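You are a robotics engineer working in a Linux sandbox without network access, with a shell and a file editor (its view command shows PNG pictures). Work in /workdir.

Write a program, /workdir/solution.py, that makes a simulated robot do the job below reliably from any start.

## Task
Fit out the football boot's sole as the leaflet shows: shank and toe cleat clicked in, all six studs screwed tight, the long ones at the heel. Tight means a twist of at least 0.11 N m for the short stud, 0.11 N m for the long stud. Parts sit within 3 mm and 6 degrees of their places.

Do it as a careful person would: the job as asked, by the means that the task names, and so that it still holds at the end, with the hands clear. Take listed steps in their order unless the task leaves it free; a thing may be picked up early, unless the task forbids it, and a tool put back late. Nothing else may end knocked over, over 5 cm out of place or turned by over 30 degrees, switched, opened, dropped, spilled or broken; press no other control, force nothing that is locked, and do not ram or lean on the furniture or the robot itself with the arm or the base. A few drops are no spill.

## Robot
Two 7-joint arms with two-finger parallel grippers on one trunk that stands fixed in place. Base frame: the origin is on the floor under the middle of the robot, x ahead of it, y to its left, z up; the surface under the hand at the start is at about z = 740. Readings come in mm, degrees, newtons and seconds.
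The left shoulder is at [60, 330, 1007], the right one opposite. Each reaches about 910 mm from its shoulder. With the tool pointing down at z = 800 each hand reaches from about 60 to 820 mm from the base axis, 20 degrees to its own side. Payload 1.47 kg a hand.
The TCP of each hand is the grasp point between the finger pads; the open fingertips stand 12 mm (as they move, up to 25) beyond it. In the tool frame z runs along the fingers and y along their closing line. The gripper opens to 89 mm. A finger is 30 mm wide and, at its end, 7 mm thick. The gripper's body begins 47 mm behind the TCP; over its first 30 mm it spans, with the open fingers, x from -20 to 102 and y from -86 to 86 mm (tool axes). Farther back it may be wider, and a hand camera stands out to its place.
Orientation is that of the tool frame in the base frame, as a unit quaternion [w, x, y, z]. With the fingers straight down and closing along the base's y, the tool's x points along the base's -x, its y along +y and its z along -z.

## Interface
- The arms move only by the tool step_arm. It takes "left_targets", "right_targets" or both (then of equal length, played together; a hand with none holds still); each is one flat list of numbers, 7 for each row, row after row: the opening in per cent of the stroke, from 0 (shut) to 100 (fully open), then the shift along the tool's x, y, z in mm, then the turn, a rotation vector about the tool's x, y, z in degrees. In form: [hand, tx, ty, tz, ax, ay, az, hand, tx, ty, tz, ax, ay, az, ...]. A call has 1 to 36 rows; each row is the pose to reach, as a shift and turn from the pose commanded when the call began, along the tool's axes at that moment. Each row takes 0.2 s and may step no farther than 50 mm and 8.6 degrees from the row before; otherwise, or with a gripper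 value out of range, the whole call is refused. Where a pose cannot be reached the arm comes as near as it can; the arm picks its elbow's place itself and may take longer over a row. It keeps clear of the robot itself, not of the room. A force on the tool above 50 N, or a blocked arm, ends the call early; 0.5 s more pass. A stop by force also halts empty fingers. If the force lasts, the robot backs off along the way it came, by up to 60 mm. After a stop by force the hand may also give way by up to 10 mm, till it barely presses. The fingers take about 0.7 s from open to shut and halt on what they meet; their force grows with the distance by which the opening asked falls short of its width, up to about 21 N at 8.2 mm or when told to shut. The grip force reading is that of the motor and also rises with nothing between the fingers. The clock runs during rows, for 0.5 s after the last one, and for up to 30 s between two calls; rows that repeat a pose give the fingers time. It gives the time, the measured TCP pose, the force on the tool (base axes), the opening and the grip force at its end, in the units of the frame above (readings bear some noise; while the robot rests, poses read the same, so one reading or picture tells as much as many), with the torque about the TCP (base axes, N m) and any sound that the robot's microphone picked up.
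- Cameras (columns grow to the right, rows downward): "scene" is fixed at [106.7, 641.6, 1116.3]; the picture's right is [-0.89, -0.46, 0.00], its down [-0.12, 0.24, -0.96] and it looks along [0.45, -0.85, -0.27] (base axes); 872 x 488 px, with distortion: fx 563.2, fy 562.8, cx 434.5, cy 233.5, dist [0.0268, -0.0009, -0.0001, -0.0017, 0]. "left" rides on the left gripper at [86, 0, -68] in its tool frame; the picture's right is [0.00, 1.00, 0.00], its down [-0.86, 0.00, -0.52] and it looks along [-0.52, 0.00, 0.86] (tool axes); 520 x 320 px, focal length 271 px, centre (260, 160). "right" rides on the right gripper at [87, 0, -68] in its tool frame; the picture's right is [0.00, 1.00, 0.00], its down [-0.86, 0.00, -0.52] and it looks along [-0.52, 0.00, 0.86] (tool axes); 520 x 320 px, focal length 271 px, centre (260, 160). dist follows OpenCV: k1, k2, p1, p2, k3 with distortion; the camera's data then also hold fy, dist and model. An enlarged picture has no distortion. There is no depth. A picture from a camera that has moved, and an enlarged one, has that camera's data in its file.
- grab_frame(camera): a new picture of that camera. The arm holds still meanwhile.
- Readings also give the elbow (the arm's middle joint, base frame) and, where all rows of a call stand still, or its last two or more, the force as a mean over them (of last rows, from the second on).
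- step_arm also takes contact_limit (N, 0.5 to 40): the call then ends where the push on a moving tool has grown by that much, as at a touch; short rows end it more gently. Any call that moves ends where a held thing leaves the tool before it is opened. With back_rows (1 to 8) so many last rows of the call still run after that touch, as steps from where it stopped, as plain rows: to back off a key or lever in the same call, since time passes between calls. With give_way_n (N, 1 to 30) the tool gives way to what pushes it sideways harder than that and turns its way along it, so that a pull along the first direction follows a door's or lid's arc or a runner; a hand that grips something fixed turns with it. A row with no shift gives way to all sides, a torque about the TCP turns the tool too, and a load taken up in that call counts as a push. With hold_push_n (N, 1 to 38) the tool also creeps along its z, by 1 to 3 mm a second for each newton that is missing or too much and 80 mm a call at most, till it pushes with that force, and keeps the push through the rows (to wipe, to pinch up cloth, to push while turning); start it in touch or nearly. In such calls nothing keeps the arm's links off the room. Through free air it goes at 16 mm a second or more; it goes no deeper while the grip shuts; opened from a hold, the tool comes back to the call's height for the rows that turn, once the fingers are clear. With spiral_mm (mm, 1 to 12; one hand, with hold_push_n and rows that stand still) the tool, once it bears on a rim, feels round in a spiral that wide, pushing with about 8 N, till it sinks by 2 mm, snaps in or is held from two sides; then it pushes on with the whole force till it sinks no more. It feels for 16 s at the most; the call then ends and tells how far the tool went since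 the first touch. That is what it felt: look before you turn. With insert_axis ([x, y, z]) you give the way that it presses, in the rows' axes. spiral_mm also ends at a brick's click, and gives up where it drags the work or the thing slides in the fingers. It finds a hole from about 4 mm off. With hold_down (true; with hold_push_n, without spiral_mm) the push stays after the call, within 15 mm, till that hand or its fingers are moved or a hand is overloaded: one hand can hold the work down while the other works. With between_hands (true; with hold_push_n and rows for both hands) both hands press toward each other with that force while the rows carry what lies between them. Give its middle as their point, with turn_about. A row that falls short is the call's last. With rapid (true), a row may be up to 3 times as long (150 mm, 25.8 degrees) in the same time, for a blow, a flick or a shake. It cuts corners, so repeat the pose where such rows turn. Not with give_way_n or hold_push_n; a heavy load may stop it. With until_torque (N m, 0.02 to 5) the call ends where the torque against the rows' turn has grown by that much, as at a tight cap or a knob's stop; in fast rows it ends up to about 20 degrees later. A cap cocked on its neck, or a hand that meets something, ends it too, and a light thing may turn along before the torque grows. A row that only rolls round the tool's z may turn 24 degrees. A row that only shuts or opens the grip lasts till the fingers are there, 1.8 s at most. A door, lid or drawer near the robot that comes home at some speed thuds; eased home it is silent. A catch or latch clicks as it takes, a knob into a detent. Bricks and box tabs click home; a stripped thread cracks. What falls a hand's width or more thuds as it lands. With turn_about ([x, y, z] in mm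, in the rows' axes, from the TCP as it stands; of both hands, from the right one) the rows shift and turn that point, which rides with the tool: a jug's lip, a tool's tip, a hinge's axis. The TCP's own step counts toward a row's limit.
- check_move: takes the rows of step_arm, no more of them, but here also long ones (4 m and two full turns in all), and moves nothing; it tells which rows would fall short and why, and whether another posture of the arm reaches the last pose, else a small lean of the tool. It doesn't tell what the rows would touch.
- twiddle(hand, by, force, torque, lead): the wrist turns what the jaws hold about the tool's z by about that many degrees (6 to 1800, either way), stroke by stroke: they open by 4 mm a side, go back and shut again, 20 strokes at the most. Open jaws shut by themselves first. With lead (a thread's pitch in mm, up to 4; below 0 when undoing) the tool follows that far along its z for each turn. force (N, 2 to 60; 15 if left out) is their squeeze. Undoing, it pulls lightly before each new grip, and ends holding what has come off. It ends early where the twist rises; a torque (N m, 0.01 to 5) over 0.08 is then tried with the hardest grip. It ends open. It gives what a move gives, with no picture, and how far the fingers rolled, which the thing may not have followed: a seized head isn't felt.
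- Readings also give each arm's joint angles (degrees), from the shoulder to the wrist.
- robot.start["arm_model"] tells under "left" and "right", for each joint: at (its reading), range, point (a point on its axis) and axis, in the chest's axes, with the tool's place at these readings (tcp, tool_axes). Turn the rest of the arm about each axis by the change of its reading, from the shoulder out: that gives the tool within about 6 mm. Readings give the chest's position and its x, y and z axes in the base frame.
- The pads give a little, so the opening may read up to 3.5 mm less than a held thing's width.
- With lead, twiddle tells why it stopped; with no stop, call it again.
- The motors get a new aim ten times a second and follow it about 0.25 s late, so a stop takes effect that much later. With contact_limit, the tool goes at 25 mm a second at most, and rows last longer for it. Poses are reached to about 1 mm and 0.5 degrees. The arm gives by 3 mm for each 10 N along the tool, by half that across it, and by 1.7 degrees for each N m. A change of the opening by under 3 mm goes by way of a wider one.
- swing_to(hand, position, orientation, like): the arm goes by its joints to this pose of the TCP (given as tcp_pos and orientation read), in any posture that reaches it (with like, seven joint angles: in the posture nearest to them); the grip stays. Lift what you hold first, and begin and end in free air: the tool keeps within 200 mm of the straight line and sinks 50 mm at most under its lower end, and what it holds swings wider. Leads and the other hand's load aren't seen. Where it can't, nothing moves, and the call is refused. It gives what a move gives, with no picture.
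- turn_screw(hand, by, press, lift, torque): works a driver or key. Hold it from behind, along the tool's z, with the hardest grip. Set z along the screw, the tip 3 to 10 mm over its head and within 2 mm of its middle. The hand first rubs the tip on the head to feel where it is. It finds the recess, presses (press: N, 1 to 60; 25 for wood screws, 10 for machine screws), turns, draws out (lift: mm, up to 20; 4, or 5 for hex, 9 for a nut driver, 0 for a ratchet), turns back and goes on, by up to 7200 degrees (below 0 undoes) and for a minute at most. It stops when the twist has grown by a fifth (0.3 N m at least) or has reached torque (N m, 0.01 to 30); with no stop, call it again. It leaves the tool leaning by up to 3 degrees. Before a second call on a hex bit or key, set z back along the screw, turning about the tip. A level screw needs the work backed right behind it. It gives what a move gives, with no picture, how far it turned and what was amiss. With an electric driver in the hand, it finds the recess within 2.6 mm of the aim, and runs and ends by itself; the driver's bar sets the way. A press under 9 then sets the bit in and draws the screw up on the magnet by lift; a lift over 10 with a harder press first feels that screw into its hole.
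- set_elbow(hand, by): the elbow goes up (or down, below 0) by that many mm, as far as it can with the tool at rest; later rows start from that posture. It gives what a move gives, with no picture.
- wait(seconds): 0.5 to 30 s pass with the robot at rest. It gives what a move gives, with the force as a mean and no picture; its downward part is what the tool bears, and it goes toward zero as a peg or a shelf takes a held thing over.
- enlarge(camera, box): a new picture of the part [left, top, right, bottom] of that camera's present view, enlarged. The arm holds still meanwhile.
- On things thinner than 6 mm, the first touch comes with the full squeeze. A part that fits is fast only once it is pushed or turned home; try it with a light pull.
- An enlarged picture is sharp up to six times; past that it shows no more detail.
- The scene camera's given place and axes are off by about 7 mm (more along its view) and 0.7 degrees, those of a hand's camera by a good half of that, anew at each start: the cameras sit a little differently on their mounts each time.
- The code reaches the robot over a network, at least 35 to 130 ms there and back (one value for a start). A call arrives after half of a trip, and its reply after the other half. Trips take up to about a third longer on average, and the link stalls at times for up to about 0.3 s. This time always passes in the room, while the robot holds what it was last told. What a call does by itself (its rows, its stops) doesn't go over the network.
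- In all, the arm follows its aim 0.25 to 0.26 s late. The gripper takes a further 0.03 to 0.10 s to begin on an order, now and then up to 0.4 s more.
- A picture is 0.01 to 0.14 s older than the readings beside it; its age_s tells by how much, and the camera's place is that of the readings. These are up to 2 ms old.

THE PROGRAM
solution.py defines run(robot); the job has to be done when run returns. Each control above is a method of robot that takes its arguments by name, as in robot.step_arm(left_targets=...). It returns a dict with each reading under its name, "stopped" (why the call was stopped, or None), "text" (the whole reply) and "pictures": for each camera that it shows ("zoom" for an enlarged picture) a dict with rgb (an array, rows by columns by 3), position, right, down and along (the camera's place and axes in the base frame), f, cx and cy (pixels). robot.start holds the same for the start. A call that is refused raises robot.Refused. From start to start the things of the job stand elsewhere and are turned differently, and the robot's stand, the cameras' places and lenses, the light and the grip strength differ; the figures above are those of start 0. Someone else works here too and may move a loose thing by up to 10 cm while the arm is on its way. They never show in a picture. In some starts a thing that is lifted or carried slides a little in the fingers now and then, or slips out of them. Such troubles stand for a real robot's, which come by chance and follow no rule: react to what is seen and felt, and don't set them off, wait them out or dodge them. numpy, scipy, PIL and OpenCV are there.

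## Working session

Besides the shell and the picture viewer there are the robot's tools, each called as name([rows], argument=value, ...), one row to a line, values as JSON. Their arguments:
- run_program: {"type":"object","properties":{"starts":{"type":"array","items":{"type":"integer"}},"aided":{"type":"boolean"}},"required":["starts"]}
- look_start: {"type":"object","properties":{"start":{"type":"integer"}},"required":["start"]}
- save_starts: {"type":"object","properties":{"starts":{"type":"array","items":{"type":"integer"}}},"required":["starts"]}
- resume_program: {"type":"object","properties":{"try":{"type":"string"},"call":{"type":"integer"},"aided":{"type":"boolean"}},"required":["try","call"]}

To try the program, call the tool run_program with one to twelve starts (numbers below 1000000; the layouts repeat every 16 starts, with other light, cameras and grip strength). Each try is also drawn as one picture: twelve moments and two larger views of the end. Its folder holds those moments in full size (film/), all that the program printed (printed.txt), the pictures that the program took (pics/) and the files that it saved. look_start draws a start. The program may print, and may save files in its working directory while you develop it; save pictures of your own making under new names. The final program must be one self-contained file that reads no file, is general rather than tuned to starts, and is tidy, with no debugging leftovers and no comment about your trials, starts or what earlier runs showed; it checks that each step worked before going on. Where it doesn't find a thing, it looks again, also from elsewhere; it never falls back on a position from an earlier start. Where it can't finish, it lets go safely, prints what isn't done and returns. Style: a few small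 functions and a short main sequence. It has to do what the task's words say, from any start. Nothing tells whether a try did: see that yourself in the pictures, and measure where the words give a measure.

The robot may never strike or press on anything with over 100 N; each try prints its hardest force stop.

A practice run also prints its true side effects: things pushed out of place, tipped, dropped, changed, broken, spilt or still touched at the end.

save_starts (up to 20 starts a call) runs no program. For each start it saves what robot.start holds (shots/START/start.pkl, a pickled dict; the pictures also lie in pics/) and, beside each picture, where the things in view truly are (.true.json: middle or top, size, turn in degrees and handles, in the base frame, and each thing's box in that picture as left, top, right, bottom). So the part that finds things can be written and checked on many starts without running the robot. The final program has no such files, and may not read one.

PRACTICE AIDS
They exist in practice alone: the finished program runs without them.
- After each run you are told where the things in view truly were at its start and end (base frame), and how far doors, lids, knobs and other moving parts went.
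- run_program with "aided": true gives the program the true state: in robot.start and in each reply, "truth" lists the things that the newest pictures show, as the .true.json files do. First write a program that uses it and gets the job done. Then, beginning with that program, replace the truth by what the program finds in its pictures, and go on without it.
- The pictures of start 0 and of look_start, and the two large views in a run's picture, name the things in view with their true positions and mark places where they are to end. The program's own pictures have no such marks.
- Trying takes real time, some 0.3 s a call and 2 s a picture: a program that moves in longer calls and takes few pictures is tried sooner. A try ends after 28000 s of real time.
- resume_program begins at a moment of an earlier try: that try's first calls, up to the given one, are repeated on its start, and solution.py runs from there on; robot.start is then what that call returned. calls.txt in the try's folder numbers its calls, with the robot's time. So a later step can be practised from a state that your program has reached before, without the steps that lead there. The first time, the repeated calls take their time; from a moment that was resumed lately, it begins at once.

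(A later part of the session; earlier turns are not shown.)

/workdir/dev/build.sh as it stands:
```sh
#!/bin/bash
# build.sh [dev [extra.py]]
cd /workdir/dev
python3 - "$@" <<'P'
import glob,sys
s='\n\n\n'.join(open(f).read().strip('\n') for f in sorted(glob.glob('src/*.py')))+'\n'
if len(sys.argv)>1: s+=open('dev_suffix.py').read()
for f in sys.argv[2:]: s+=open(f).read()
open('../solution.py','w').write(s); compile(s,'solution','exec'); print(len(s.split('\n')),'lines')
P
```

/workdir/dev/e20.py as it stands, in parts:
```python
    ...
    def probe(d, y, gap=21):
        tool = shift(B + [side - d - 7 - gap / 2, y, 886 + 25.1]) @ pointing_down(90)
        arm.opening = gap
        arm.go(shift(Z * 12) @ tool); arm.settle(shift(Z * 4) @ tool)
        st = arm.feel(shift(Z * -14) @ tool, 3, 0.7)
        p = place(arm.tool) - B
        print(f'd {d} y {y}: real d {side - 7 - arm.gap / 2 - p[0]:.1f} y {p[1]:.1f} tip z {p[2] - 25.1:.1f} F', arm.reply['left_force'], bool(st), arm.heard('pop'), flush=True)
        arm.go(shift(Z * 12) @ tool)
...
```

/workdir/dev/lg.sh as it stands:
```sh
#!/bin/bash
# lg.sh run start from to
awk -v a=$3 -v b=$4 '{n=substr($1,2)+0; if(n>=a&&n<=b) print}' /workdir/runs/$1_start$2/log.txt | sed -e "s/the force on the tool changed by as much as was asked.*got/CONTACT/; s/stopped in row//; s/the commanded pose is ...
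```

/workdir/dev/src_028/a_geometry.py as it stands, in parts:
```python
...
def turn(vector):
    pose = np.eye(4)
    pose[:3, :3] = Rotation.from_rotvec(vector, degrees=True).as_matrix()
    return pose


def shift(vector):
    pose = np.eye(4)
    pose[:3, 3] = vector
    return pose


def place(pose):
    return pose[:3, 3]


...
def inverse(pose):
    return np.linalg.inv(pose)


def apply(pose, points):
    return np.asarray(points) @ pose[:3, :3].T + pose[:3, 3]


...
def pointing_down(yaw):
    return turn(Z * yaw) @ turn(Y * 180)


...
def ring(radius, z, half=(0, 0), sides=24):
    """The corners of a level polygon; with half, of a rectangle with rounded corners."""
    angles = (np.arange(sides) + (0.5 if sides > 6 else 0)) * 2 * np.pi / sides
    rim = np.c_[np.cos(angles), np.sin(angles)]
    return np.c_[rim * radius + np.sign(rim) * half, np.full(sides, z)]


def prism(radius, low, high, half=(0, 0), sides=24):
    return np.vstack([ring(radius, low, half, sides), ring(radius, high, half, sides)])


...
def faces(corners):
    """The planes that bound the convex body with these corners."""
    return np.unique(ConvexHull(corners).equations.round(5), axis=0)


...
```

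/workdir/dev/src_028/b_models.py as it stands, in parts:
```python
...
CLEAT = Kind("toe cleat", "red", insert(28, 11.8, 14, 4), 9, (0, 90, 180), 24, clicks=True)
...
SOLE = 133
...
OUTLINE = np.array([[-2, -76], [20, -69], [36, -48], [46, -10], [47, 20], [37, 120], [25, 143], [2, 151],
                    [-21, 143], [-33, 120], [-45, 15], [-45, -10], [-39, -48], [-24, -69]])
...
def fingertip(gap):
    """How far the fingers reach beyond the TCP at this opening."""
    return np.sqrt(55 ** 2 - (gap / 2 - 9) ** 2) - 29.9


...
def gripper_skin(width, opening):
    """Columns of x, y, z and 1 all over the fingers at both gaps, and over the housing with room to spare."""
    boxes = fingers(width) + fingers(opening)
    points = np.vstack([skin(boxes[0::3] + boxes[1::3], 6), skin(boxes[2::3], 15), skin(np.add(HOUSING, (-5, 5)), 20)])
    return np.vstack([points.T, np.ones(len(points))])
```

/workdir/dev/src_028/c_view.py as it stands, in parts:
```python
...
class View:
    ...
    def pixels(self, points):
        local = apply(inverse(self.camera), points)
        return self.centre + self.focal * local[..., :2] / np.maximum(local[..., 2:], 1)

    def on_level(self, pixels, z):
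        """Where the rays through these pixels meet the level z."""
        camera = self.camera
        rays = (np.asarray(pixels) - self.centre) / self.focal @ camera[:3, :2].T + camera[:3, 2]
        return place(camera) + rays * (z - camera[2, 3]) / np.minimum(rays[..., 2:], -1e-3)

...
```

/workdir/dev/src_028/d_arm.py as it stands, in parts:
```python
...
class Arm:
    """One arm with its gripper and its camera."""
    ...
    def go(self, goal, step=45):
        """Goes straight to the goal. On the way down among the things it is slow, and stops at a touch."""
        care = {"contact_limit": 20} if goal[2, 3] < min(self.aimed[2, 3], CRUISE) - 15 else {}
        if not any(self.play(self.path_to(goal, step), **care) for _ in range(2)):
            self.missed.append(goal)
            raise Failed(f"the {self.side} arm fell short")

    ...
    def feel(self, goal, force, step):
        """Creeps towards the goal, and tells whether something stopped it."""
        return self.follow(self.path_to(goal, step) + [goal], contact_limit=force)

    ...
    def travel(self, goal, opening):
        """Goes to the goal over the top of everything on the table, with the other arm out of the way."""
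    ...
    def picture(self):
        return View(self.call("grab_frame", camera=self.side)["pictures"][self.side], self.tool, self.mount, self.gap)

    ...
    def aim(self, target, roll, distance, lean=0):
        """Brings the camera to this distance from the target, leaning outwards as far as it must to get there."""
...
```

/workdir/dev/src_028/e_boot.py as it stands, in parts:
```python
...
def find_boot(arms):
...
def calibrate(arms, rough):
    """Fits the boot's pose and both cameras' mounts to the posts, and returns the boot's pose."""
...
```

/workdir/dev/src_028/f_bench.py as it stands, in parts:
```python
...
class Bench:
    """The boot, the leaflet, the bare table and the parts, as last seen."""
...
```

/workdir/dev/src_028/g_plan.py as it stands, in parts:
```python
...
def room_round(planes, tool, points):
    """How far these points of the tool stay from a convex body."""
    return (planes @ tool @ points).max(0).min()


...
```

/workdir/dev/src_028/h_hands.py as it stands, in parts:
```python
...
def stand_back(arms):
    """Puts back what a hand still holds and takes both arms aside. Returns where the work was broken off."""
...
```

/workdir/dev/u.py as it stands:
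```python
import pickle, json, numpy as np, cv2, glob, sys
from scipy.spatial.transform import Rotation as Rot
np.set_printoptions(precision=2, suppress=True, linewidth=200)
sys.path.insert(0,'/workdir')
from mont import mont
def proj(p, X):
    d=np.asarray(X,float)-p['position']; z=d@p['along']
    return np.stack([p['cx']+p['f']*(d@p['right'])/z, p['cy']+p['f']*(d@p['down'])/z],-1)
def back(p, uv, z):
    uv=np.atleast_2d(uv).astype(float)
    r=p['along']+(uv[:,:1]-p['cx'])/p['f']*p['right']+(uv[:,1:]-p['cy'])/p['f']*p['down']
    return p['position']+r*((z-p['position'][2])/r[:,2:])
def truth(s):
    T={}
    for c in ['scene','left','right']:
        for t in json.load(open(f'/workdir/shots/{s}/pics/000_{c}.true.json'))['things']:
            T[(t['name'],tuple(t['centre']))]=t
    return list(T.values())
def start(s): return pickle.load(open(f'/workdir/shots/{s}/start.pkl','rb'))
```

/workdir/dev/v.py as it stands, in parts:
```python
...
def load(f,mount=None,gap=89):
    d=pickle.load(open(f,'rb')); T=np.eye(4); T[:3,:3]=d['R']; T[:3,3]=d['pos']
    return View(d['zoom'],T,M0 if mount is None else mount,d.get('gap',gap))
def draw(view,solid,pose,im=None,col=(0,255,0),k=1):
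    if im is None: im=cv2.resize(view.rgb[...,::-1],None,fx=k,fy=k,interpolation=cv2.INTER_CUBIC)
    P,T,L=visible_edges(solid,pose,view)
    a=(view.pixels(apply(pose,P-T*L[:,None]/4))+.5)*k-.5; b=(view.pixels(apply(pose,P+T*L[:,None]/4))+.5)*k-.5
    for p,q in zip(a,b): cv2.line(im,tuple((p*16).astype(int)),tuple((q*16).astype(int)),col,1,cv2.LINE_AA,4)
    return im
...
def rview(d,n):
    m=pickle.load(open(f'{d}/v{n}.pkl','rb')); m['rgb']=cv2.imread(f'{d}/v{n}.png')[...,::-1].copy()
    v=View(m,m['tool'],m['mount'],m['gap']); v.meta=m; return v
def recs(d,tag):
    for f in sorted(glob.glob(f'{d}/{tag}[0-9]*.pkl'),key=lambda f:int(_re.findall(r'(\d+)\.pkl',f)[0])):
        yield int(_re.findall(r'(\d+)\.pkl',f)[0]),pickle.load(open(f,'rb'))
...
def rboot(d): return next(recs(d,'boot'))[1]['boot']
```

View /workdir/runs/028_start213/film.png

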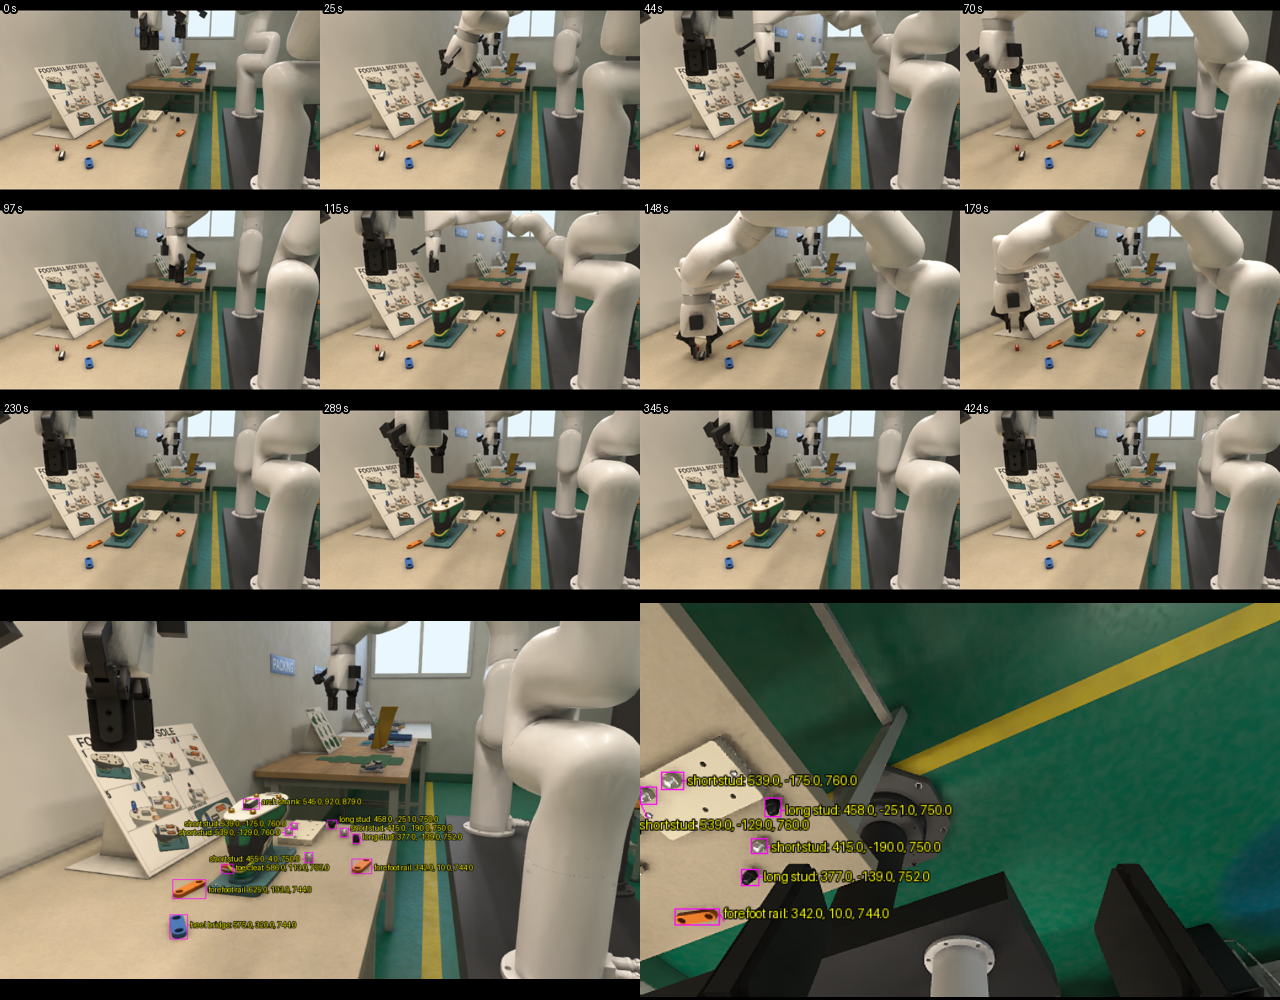

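```bash
cd /workdir/dev; cat > x_probe.py <<'P'


def run(robot):
    arms = left, right = Arm(robot, "left"), Arm(robot, "right")
    left.other, right.other = right, left
    bench = Bench(calibrate(arms, find_boot(arms)))
    B = place(bench.boot); out = []
    arm = left
    for lean in (35,):
        for y in (0, 100):
            arm.aim(B + [-45, y, 30], 0, 230, lean); arm.picture()
    for y in (135, 100, 60, 20, -20, -60):
        first_one = True
        for z, tilt in ((122, 70), (105, 70), (85, 70), (65, 68), (45, 62), (25, 52)):
            # camera sideways, tool pointing along +x and down
            R = turn(Y * -tilt) @ pointing_down(270)
            def at(x): return shift(B + [x, y, z] - R[:3, 2] * fingertip(0)) @ R
            try:
                if first_one: arm.travel(at(-75), 0); first_one = False
                else: arm.feel(at(-75), 8, 10)
                st = arm.feel(at(25), 3, 2.9)
                tip = apply(arm.tool, Z * fingertip(0)) - B
                print(y, z, tilt, 'tip', tip, bool(st), arm.reply['left_wrist_torque'], arm.reply['left_force'])
                out.append((inverse(bench.boot) @ arm.tool, bool(st)))
                if z in (45,) and y in (100, -20): cv2.imwrite(f's{y}.png', robot.grab_frame(camera='scene')['pictures']['scene']['rgb'][..., ::-1])
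                arm.go(at(-75), 20)
            except Failed as e: print(y, z, e)
    pickle.dump(out, open('probe.pkl', 'wb'))
    stand_back(arms)
P
./build.sh dev x_probe.py
```

```text
1514 lines
```

run_program(starts=[215], aided=true)

```text
start 215: the program ran to its end; ended at 440 s after 163 calls; force stops 0; side effects: none; picture: runs/029_start215/film.png
truly, at the start (base frame, mm): forefoot rail middle [535.0, 280.0, 744.0], turned 109.0 degrees; forefoot rail middle [523.0, 134.0, 744.0], turned 133.0 degrees; heel bridge middle [761.0, 231.0, 744.0], turned -64.0 degrees; arch shank middle [686.0, 327.0, 746.0], turned -122.0 degrees; toe cleat middle [786.0, 122.0, 747.0], turned 103.0 degrees; short stud middle [493.0, -60.0, 750.0], turned -178.0 degrees; short stud middle [529.0, -315.0, 750.0], turned 162.0 degrees; short stud middle [639.0, -179.0, 760.0], turned -56.0 degrees; short stud middle [639.0, -225.0, 760.0], turned -39.0 degrees; long stud middle [480.0, -237.0, 752.0], turned -95.0 degrees; long stud middle [639.0, -271.0, 762.0], turned -5.0 degrees
truly, at the end (base frame, mm): forefoot rail middle [535.0, 280.0, 744.0], turned 109.0 degrees; forefoot rail middle [523.0, 134.0, 744.0], turned 133.0 degrees; heel bridge middle [761.0, 231.0, 744.0], turned -64.0 degrees; arch shank middle [686.0, 327.0, 746.0], turned -122.0 degrees; toe cleat middle [786.0, 122.0, 747.0], turned 103.0 degrees; short stud middle [493.0, -60.0, 750.0], turned -178.0 degrees; short stud middle [529.0, -315.0, 750.0], turned 162.0 degrees; short stud middle [639.0, -179.0, 760.0], turned -56.0 degrees; short stud middle [639.0, -225.0, 760.0], turned -39.0 degrees; long stud middle [480.0, -237.0, 752.0], turned -95.0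 degrees; long stud middle [639.0, -271.0, 762.0], turned -5.0 degrees
True [0.0, 0.0, -0.01] [-0.4, -0.4, -0.8]
135 45 62 tip [-22.7 135.2  45. ] True [0.01, -0.01, -0.02] [-0.4, -0.2, -0.2]
135 25 52 tip [-18.6 135.3  26.7] True [-0.02, -0.05, 0.04] [-0.9, -0.3, 0.1]
100 122 70 tip [-31.5  99.6 120.8] True [0.04, -0.04, -0.06] [0.5, 0.4, -1.0]
100 105 70 tip [-31.3 100.3 106.2] True [0.02, -0.03, -0.02] [0.1, 0.1, -0.3]
100 85 70 tip [-30.5 100.2  85.2] True [-0.02, 0.01, 0.03] [0.8, -0.4, -0.2]
100 65 68 tip [-28.7  99.6  62.9] True [0.01, 0.0, -0.04] [-0.3, 0.6, -0.1]
100 45 62 tip [-26.4 100.6  46.3] True [-0.01, -0.03, -0.01] [-0.7, -0.7, 0.4]
100 25 52 tip [-18.   98.9  24.1] True [0.0, 0.01, 0.0] [-1.4, 0.4, -0.8]
60 122 70 tip [-37.4  61.9 120.9] True [0.05, 0.05, 0.03] [1.3, -0.4, -3.4]
60 105 70 tip [-36.8  60.1 108.5] True [0.0, -0.01, 0.03] [-0.3, -1.3, -0.7]
60 85 70 tip [-33.7  58.5  83.4] True [-0.02, -0.01, -0.05] [-0.7, -0.7, 0.2]
60 65 68 tip [-29.1  60.1  64.2] True [0.01, 0.0, -0.04] [-0.1, 0.3, 0.9]
60 45 62 tip [-23.8  60.3  45.4] True [0.0, 0.01, -0.04] [-0.9, -0.7, -0.3]
60 25 52 tip [-16.3  61.   24.5] True [0.02, -0.02, 0.01] [-0.5, -1.0, 0.5]
20 122 70 tip [-40.8  18.7 118.7] True [0.06, 0.0, 0.0] [-0.9, -0.5, 0.0]
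20 105 70 tip [-41.3  19.6 105.5] True [0.02, -0.02, 0.01] [-0.7, 0.8, 0.1]
20 85 70 tip [-35.6  19.7  85. ] True [-0.03, -0.01, -0.02] [-0.1, -0.6, -0.3]
20 65 68 tip [-28.4  19.7  65.4] True [0.01, -0.03, 0.0] [-1.5, -0.3, -0.4]
20 45 62 tip [-13.7  21.2  43.9] True [0.01, 0.01, -0.01] [-1.9, -0.6, -2.1]
20 25 52 tip [-20.   18.8  25.8] True [0.02, 0.0, 0.0] [0.6, -0.6, 0.1]
-20 122 70 tip [-45.  -19.3 123.2] True [0.03, -0.01, 0.02] [-1.4, 0.3, -0.2]
-20 105 70 tip [-41.  -20.1 103.6] True [-0.01, 0.01, 0.01] [-1.2, 0.2, 0.4]
-20 85 70 tip [-32.  -19.6  85. ] True [-0.01, -0.01, -0.02] [-0.7, 0.5, -0.2]
-20 65 68 tip [-21.8 -19.6  65.8] True [0.04, -0.01, 0.02] [0.5, 0.2, -0.5]
-20 45 62 tip [ -9.4 -20.5  45.2] True [0.0, -0.04, 0.03] [-0.4, -0.4, 0.0]
-20 25 52 tip [-19.4 -19.9  24.5] True [0.01, -0.03, 0.01] [-0.5, 0.3, -1.0]
-60 122 70 tip [-35.9 -59.5 120.6] True [-0.01, 0.04, -0.02] [-1.1, -0.5, -1.8]
-60 105 70 tip [-35.4 -59.6 104.7] True [0.05, 0.01, 0.0] [-1.7, 0.4, -0.3]
-60 85 70 tip [-21.1 -62.4  86.2] True [0.01, 0.03, -0.04] [-0.6, -1.9, -0.8]
-60 65 68 tip [ -6.2 -59.5  64.5] True [0.02, 0.03, 0.0] [-1.8, -1.5, -1.9]
-60 45 62 tip [  1.2 -61.1  47.5] True [0.02, -0.04, 0.04] [-0.7, -0.1, 0.1]
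-60 25 52 tip [ -8.9 -61.1  24.4] True [0.04, -0.05, 0.04] [-0.9, -1.0, -0.4]
```

```bash
cd /workdir/dev; head -5 ../runs/029_start215/printed.txt; cat > t63.py <<'P'
from v import *
d='/workdir/runs/029_start215'
ns=sorted(int(_re.findall(r'v(\d+)\.png',f)[0]) for f in glob.glob(d+'/v*.png'))[-2:]
boot=rboot(d); ims=[]
for n in ns:
    v=rview(d,n); im=cv2.resize(v.rgb[...,::-1],None,fx=1.5,fy=1.5)
    ims.append(im)
s=[cv2.resize(cv2.imread(f'{d}/s{y}.png')[150:390,130:520],(780,480)) for y in (100,-20)]
cv2.imwrite('/tmp/m.png',np.vstack([np.hstack(ims),np.hstack(s)]))
P
python3 t63.py
```

```text
135 122 70 tip [-28.7 135.  122.7] True [0.05, 0.03, -0.01] [-0.6, 1.1, -2.1]
135 105 70 tip [-24.9 134.  105.2] True [-0.01, 0.01, -0.01] [-1.0, 0.8, -0.2]
135 85 70 tip [-23.8 135.5  84.7] True [-0.02, 0.01, 0.01] [-0.6, 0.0, 0.9]
135 65 68 tip [-23.4 134.4  65.5] True [0.0, 0.0, -0.01] [-0.4, -0.4, -0.8]
135 45 62 tip [-22.7 135.2  45. ] True [0.01, -0.01, -0.02] [-0.4, -0.2, -0.2]Traceback (most recent call last):
  File "/workdir/dev/t63.py", line 3, in <module>
    ns=sorted(int(_re.findall(r'v(\d+)\.png',f)[0]) for f in glob.glob(d+'/v*.png'))[-2:]
       ~~~~~~^^^^^^^^^^^^^^^^^^^^^^^^^^^^^^^^^^^^^^^^^^^^^^^^^^^^^^^^^^^^^^^^^^^^^^^
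  File "/workdir/dev/t63.py", line 3, in <genexpr>
    ns=sorted(int(_re.findall(r'v(\d+)\.png',f)[0]) for f in glob.glob(d+'/v*.png'))[-2:]
                  ^^^
NameError: name '_re' is not defined. Did you mean: 're'?
```

View /tmp/m.png

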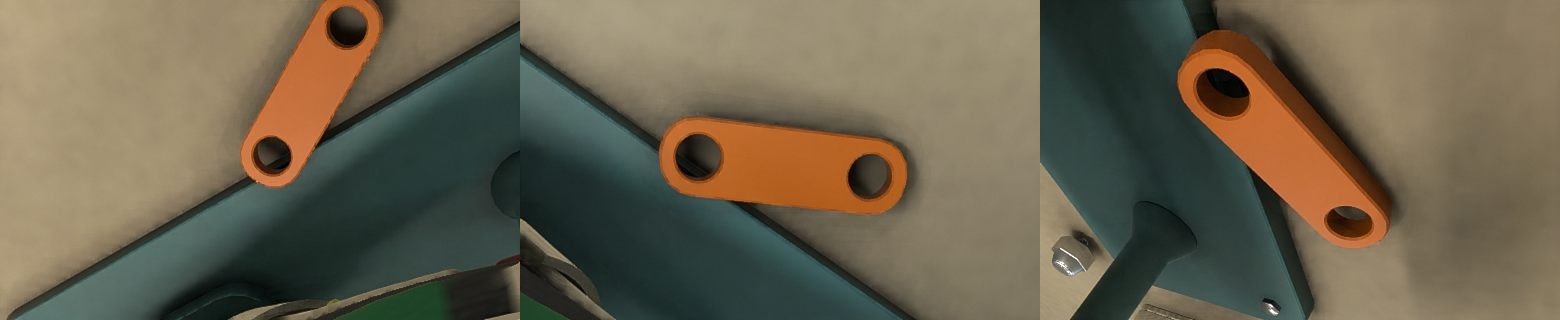

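```bash
cd /workdir/dev; sed -i 's/_re\./re./' t63.py; python3 t63.py
```

```text
(no output)
```

View /tmp/m.png

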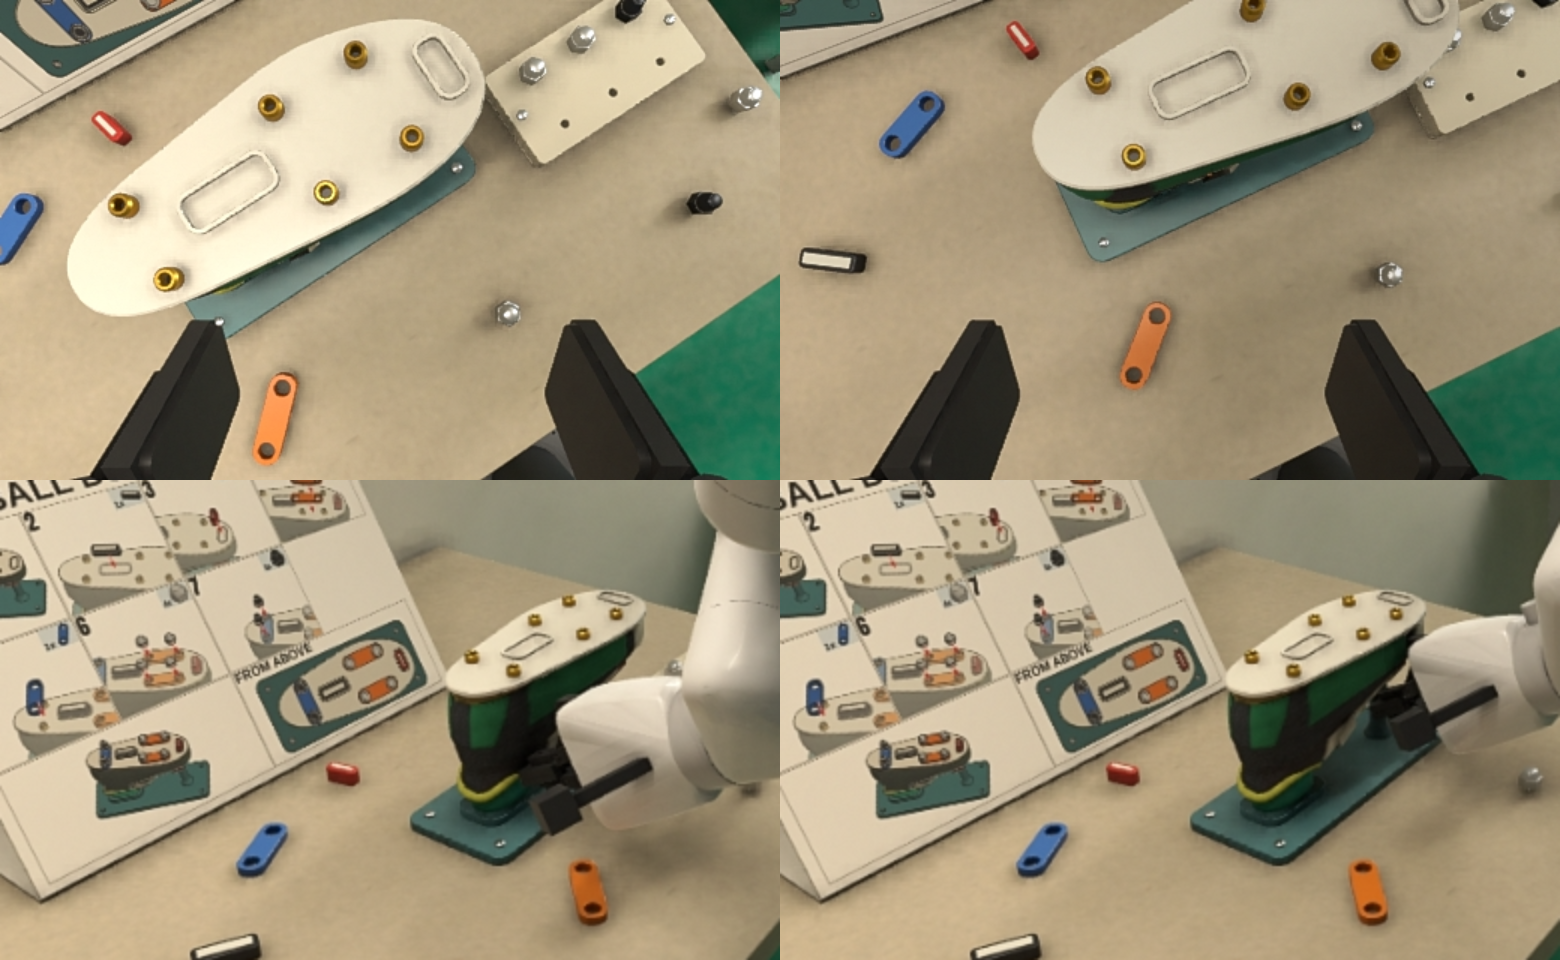

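```bash
cd /workdir/dev; export OMP_NUM_THREADS=1 OPENBLAS_NUM_THREADS=1; cat > t64.py <<'P'
from v import *
P=pickle.load(open('/workdir/runs/029_start215/probe.pkl','rb'))
pts=gripper_skin(0,0)
for zl,neck in ((100,ring(20,8,(0,15))+[2,100,0]),(90,ring(22,8,(0,15))+[2,100,0]),(85,ring(22,8,(0,20))+[2,100,0])):
    body=np.vstack([[[x,y,z] for x,y in OUTLINE for z in (zl,SOLE)],neck]); F=faces(body)
    R=np.array([room_round(F,T,pts) for T,s in P]).reshape(6,6)
    print(zl,len(F)); print(R.round(0))
print([pts[:3,(F@T@pts).max(0).argmin()].round().tolist() for T,s in P][-18:])
P
python3 t64.py; cd ..; dev/lg.sh 028 218 380 700 190 | grep -v "on sole" | grep -A14 "FORCED DROP toe"|head -24; dev/lg.sh 028 217 280 420 170 | grep -v "on sole" | tail -8; dev/lg.sh 028 210 670 700 170 | head -12
```

```text
100 53
[[ -5. -10.  -8.  -7.  -5.  -6.]
 [ -7.  -8.  -7.  -5.  -6. -10.]
 [ -6.  -7.  -9.  -9. -10. -13.]
 [ -7.  -6.  -9. -10. -17.  -9.]
 [ -2.  -6. -11. -10. -13.  -9.]
 [ -6.  -7.  -7.  -4. -15. -15.]]
90 53
[[ -5. -10. -10.  -8.  -6.  -8.]
 [ -7.  -8.  -9.  -7.  -7. -12.]
 [ -6.  -7. -10. -12. -12. -15.]
 [ -7.  -6. -12. -13. -20. -12.]
 [ -2.  -6. -15. -15. -13. -12.]
 [ -6.  -7. -14.  -4. -15. -15.]]
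85 53
[[ -5. -10. -10.  -9.  -7.  -9.]
 [ -7.  -8.  -9.  -8.  -8. -13.]
 [ -6.  -7. -10. -12. -13. -15.]
 [ -7.  -6. -12. -14. -21. -13.]
 [ -2.  -6. -15. -18. -13. -14.]
 [ -6.  -7. -17.  -8. -15. -15.]]
[[-15.0, 7.0, 24.0], [-15.0, 7.0, 24.0], [-15.0, 7.0, 24.0], [-5.0, 7.0, 24.0], [15.0, 7.0, 24.0], [-15.0, 42.0, -24.0], [10.0, 7.0, 24.0], [15.0, 7.0, 24.0], [15.0, 7.0, 24.0], [15.0, 7.0, 24.0], [15.0, 42.0, -24.0], [15.0, 42.0, -24.0], [15.0, 7.0, 24.0], [15.0, 7.0, 24.0], [15.0, 7.0, 24.0], [8.0, 14.0, 5.0], [15.0, 42.0, -24.0], [25.0, 57.0, -42.0]]
[496 1100s] FORCED DROP toe cleat [448.8 -1.9 930.7]
[496 1100s] carry FAILED: forced drop
[502 1108s] identify ['toe cleat'] [441.2 -27.1 882.2] -> none best 0.60 | true [443, 52, 880] y65 t0 1s
[505 1112s] identify [450.5 45.6 881.2] -> toe cleat 0.75/0 [439.8 50.3 878.3] y154 t3 | true [443, 52, 880] y65 t0 2s
[505 1112s] hunt True
[505 1112s] plan FAILED: the fingers cannot get at the toe cleat
[510 1128s] identify ['toe cleat'] [441.2 -27.1 882.2] -> none best 0.60 | true [443, 52, 880] y65 t0 2s
[641 1376s] hunt False
[641 1376s] do_step FAILED: no toe cleat was found
[302 541s] DONE forefoot rail real 404
[305 543s] identify ['forefoot rail'] [589.1 63. 748.2] -> none best 0.72 | true [583, 30, 753] y86 t0 2s
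[320 577s] identify ['forefoot rail'] [585.2 67.5 748.2] -> none best 0.73 | true [583, 30, 753] y86 t0 2s
[345 627s] identify ['forefoot rail'] [585.9 65.8 748.2] -> none best 0.78 | true [583, 30, 753] y86 t0 2s
[380 693s] identify ['forefoot rail'] [584.2 67.5 748.2] -> none best 0.74 | true [583, 30, 753] y86 t0 2s
[405 740s] identify ['forefoot rail'] [587.3 64.4 748.2] -> none best 0.75 | true [583, 30, 753] y86 t0 2s
[415 756s] hunt False
[415 756s] do_step FAILED: no forefoot rail was found
[671 1969s] identify ['long stud'] [ 529.6 -353.3 748.3] -> none best 0.27 | true [574, 36, 887] y165 t0 2s
[674 1974s] identify ['long stud'] [ 600.2 -354.8 748.3] -> none best 0.22 | true [574, 36, 887] y165 t0 2s
[680 1988s] identify ['long stud'] [ 532.4 -198.6 748.3] -> none best 0.24 | true [574, 36, 887] y165 t0 2s
[687 2004s] identify ['long stud'] [ 598.7 -192.1 748.3] -> none best 0.17 | true [574, 36, 887] y165 t0 1s
[688 2004s] identify ['long stud'] [ 573.5 -208.1 748.3] -> none best 0.16 | true [574, 36, 887] y165 t0 3s
[700 2031s] identify ['long stud'] [ 557.1 -204.2 748.3] -> none best 0.21 | true [574, 36, 887] y165 t0 2s
```

```bash
cd /workdir/dev; export OMP_NUM_THREADS=1 OPENBLAS_NUM_THREADS=1; cat t42.py; sed -n 1,25p t40.py; cat > t65.py <<'P'
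from v import *
def wides(d,a,b):
    for n in range(a,b):
        if os.path.exists(f'{d}/v{n}.pkl') and not os.path.exists(f'{d}/id{n}.pkl') and not os.path.exists(f'{d}/sole{n}.pkl'): yield n
d='/workdir/runs/028_start218'; W=list(wides(d,503,530)); print(W)
ims=[cv2.imread(f'{d}/v{n}.png') for n in (505,W[1],W[2])]
d='/workdir/runs/028_start212'
L=[n for n,r in recs(d,'id') if r['found'] and r['found'][0]=='toe cleat'][-3:]
for n in L:
    r=pickle.load(open(f'{d}/id{n}.pkl','rb')); ims.append(draw(rview(d,n),CLEAT.solid,r['found'][1]))
ims=[cv2.resize(i,(520,330)) for i in ims]
cv2.imwrite('/tmp/m.png',np.vstack([np.hstack(ims[:3]),np.hstack(ims[3:])]))
P
python3 t65.py
```

```text
# Monte Carlo: is there any collision-free grasp of a part pushed by ~75 mm?
from t40 import *
def any_grasp(b,arms,part):
    obs=b.obstacles(part)
    for name,frames in (('square',square_frames(part)),('any',any_frames(part))):
        for fr in frames:
            for cost,arm,g,w in grasps(b,arms,part,[fr]):
                if crowding(obs,g,w,w+7)<np.inf: return name
    return None
out=[]
for s in map(int,sys.argv[2:]):
    rng=np.random.default_rng(s); arms,b=world(s)
    for k,home,goal in goals(b):
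        part=b.loose_ones(k)[0]; b.loose.remove(part)
        solid=[column(body)@inverse(b.boot) for body in (STAND,RACK)]+b.leaflet+[column(p.corners,heading(p.pose[:3,0])) for p in b.loose]
        for n in range(int(sys.argv[1])):
            tilt=rng.choice(k.tilts[1:]) if k.screws and rng.random()<0.4 else 0
            yaw=heading(part.pose[:3,0])+rng.normal()*15 if not k.screws else rng.uniform(0,360)
            a=rng.uniform(0,2*np.pi); d=np.array([np.cos(a),np.sin(a),0]); ok=None
            for dist in range(int(rng.uniform(50,95)),0,-3):
                q=Part(k,k.resting(np.array([*part.pose[:2,3],b.level])+d*dist,yaw,tilt))
                pts=np.vstack([q.corners,place(q.pose)])
                if all(outside(p,pts).min()>0.5 for p in solid): ok=q; break
            if not ok: continue
            t0=time.time(); r=any_grasp(b,arms,ok); out.append((s,k.name,r,ok.pose))
            if not r: print('NONE',s,k.name,place(ok.pose).round(),'rel',(place(ok.pose)-place(b.boot))[:2].round(),'yaw %.0f tilt %.0f'%(yaw,tilt),'%.0fs'%(time.time()-t0),flush=True)
        b.fitted.append(Part(k,home))
    pickle.dump(out,open(f'mc{sys.argv[2]}.pkl','wb'))
print(len(out),{r:sum(o[2]==r for o in out) for r in ('square','any',None)})
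from t23 import *
RUNS={**{s:f'/workdir/runs/013_start{s}' for s in (0,1,2,6,9,10,12)},**{s:f'/workdir/runs/016_start{s}' for s in (3,4,5,7,8,11,13,14,15)}}
def world(s):
    d=RUNS[s]; r,arms,b=setup(s); b=Bench(rboot(d)); b.bare=cv2.imread(d+'/bare.png',0)>0; b.find_leaflet()
    last=[int(l[1:].split()[0]) for l in open(d+'/log.txt') if 'survey missing' in l][0]
    for n,rec in recs(d,'id'):
        if n<=last and rec['found']: b.note(Part(KN[rec['found'][0]],rec['found'][1]))
    for a in arms: a.tool=a.aimed=a.parking
    return arms,b
def goals(b):
    for k,xyz,yaw in STEPS:
        home=b.boot@shift(xyz+Z*k.grip_height)@turn(Z*yaw); yield k,home,shift(Z*(STUD_SET-STUD_HOME)*k.screws)@home
def chain(b,arms,part,goal):
    out=[]; k=part.kind; b.loose.append(part)
    for n in range(6):
        for pl in PLANNERS:
            m=pl(b,arms,part,goal)
            if m: break
        b.loose.remove(part)
        if not m: return out+[None]
        out.append((pl.__name__[:3],m))
        if pl is direct_move: return out
        part=Part(k,k.resting(np.array([*place(m.target)[:2],b.level]),heading(m.target[:3,0]),0 if not k.screws and tilt_of(m.target[:3,2])<60 else min(k.tilts,key=lambda x:abs(x-tilt_of(m.target[:3,2]))))); b.loose.append(part)
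    b.loose.remove(part); return out+[None]
PLANNERS=[globals()[n] for n in ('direct_move','raising_move','clearing_move','dragging_move') if n in globals()]
[504, 512, 516, 520, 524, 529]
```

View /tmp/m.png

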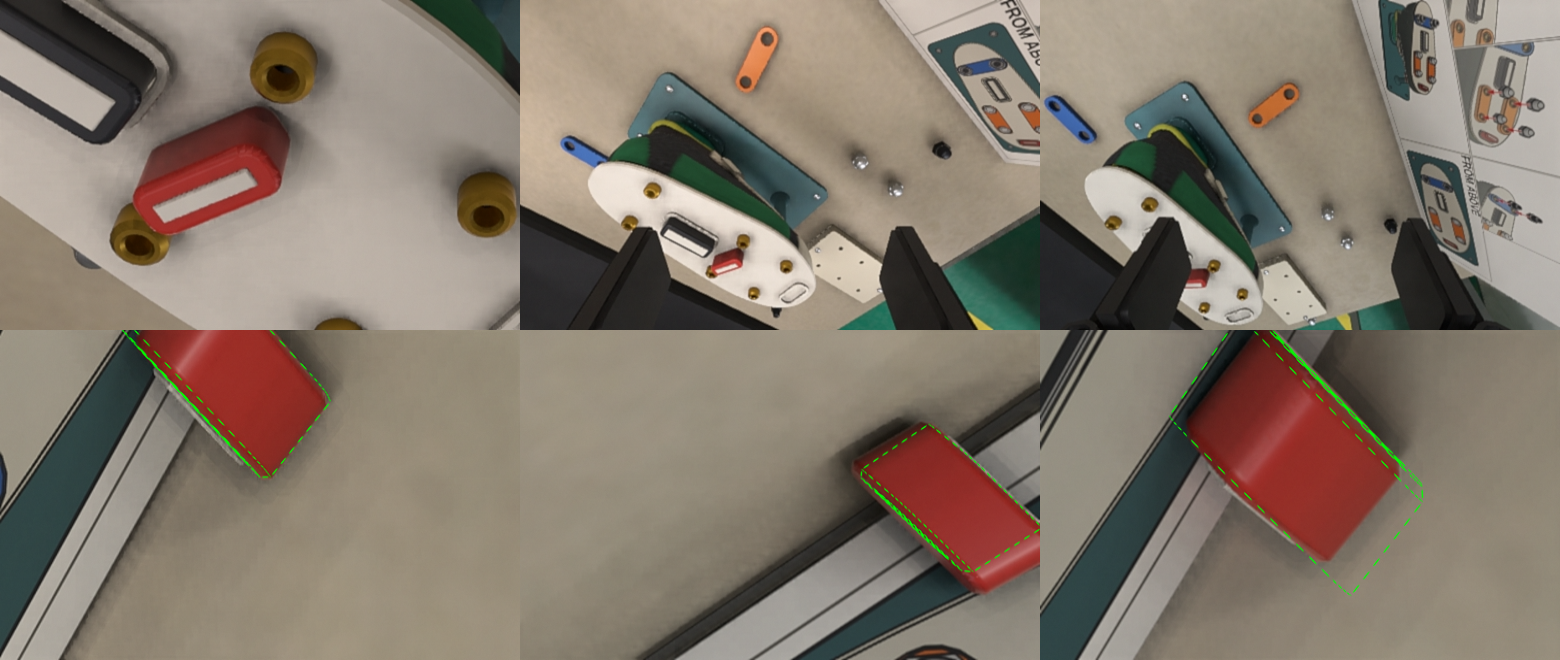

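```bash
cd /workdir/dev; export OMP_NUM_THREADS=1 OPENBLAS_NUM_THREADS=1; cat > t66.py <<'P'
from v import *
# where is the prop?
ims=[]
UP=np.vstack([[[x,y,z] for x,y in OUTLINE for z in (100,SOLE)],ring(20,8,(0,15))+[2,100,0]])
PR=prism(9,8,100,sides=8)+[2,-40,0]
for d,n in (('028_start218',512),('027_start220',713),('028_start218',516)):
    d='/workdir/runs/'+d; v=rview(d,n); b=rboot(d); k=780/v.rgb.shape[1]
    im=cv2.resize(v.rgb[...,::-1],None,fx=k,fy=k,interpolation=cv2.INTER_CUBIC); im=np.clip(im*1.5,0,255).astype(np.uint8)
    for body in (UP,PR,ring(20,8,(0,15))+[2,100,0]):
        cv2.polylines(im,[cv2.convexHull((v.pixels(apply(b,body))*k).astype(np.int32))],True,(0,255,255),1)
    ims.append(cv2.resize(im,(780,480)))
    if n==713: print(v.on_level(np.array([155,235])*v.rgb.shape[1]/520,b[2,3]+8)-place(b))
cv2.imwrite('/tmp/m.png',np.hstack(ims[:2]))
P
python3 t66.py
```

```text
[ 15.09 -36.21   8.  ]
```

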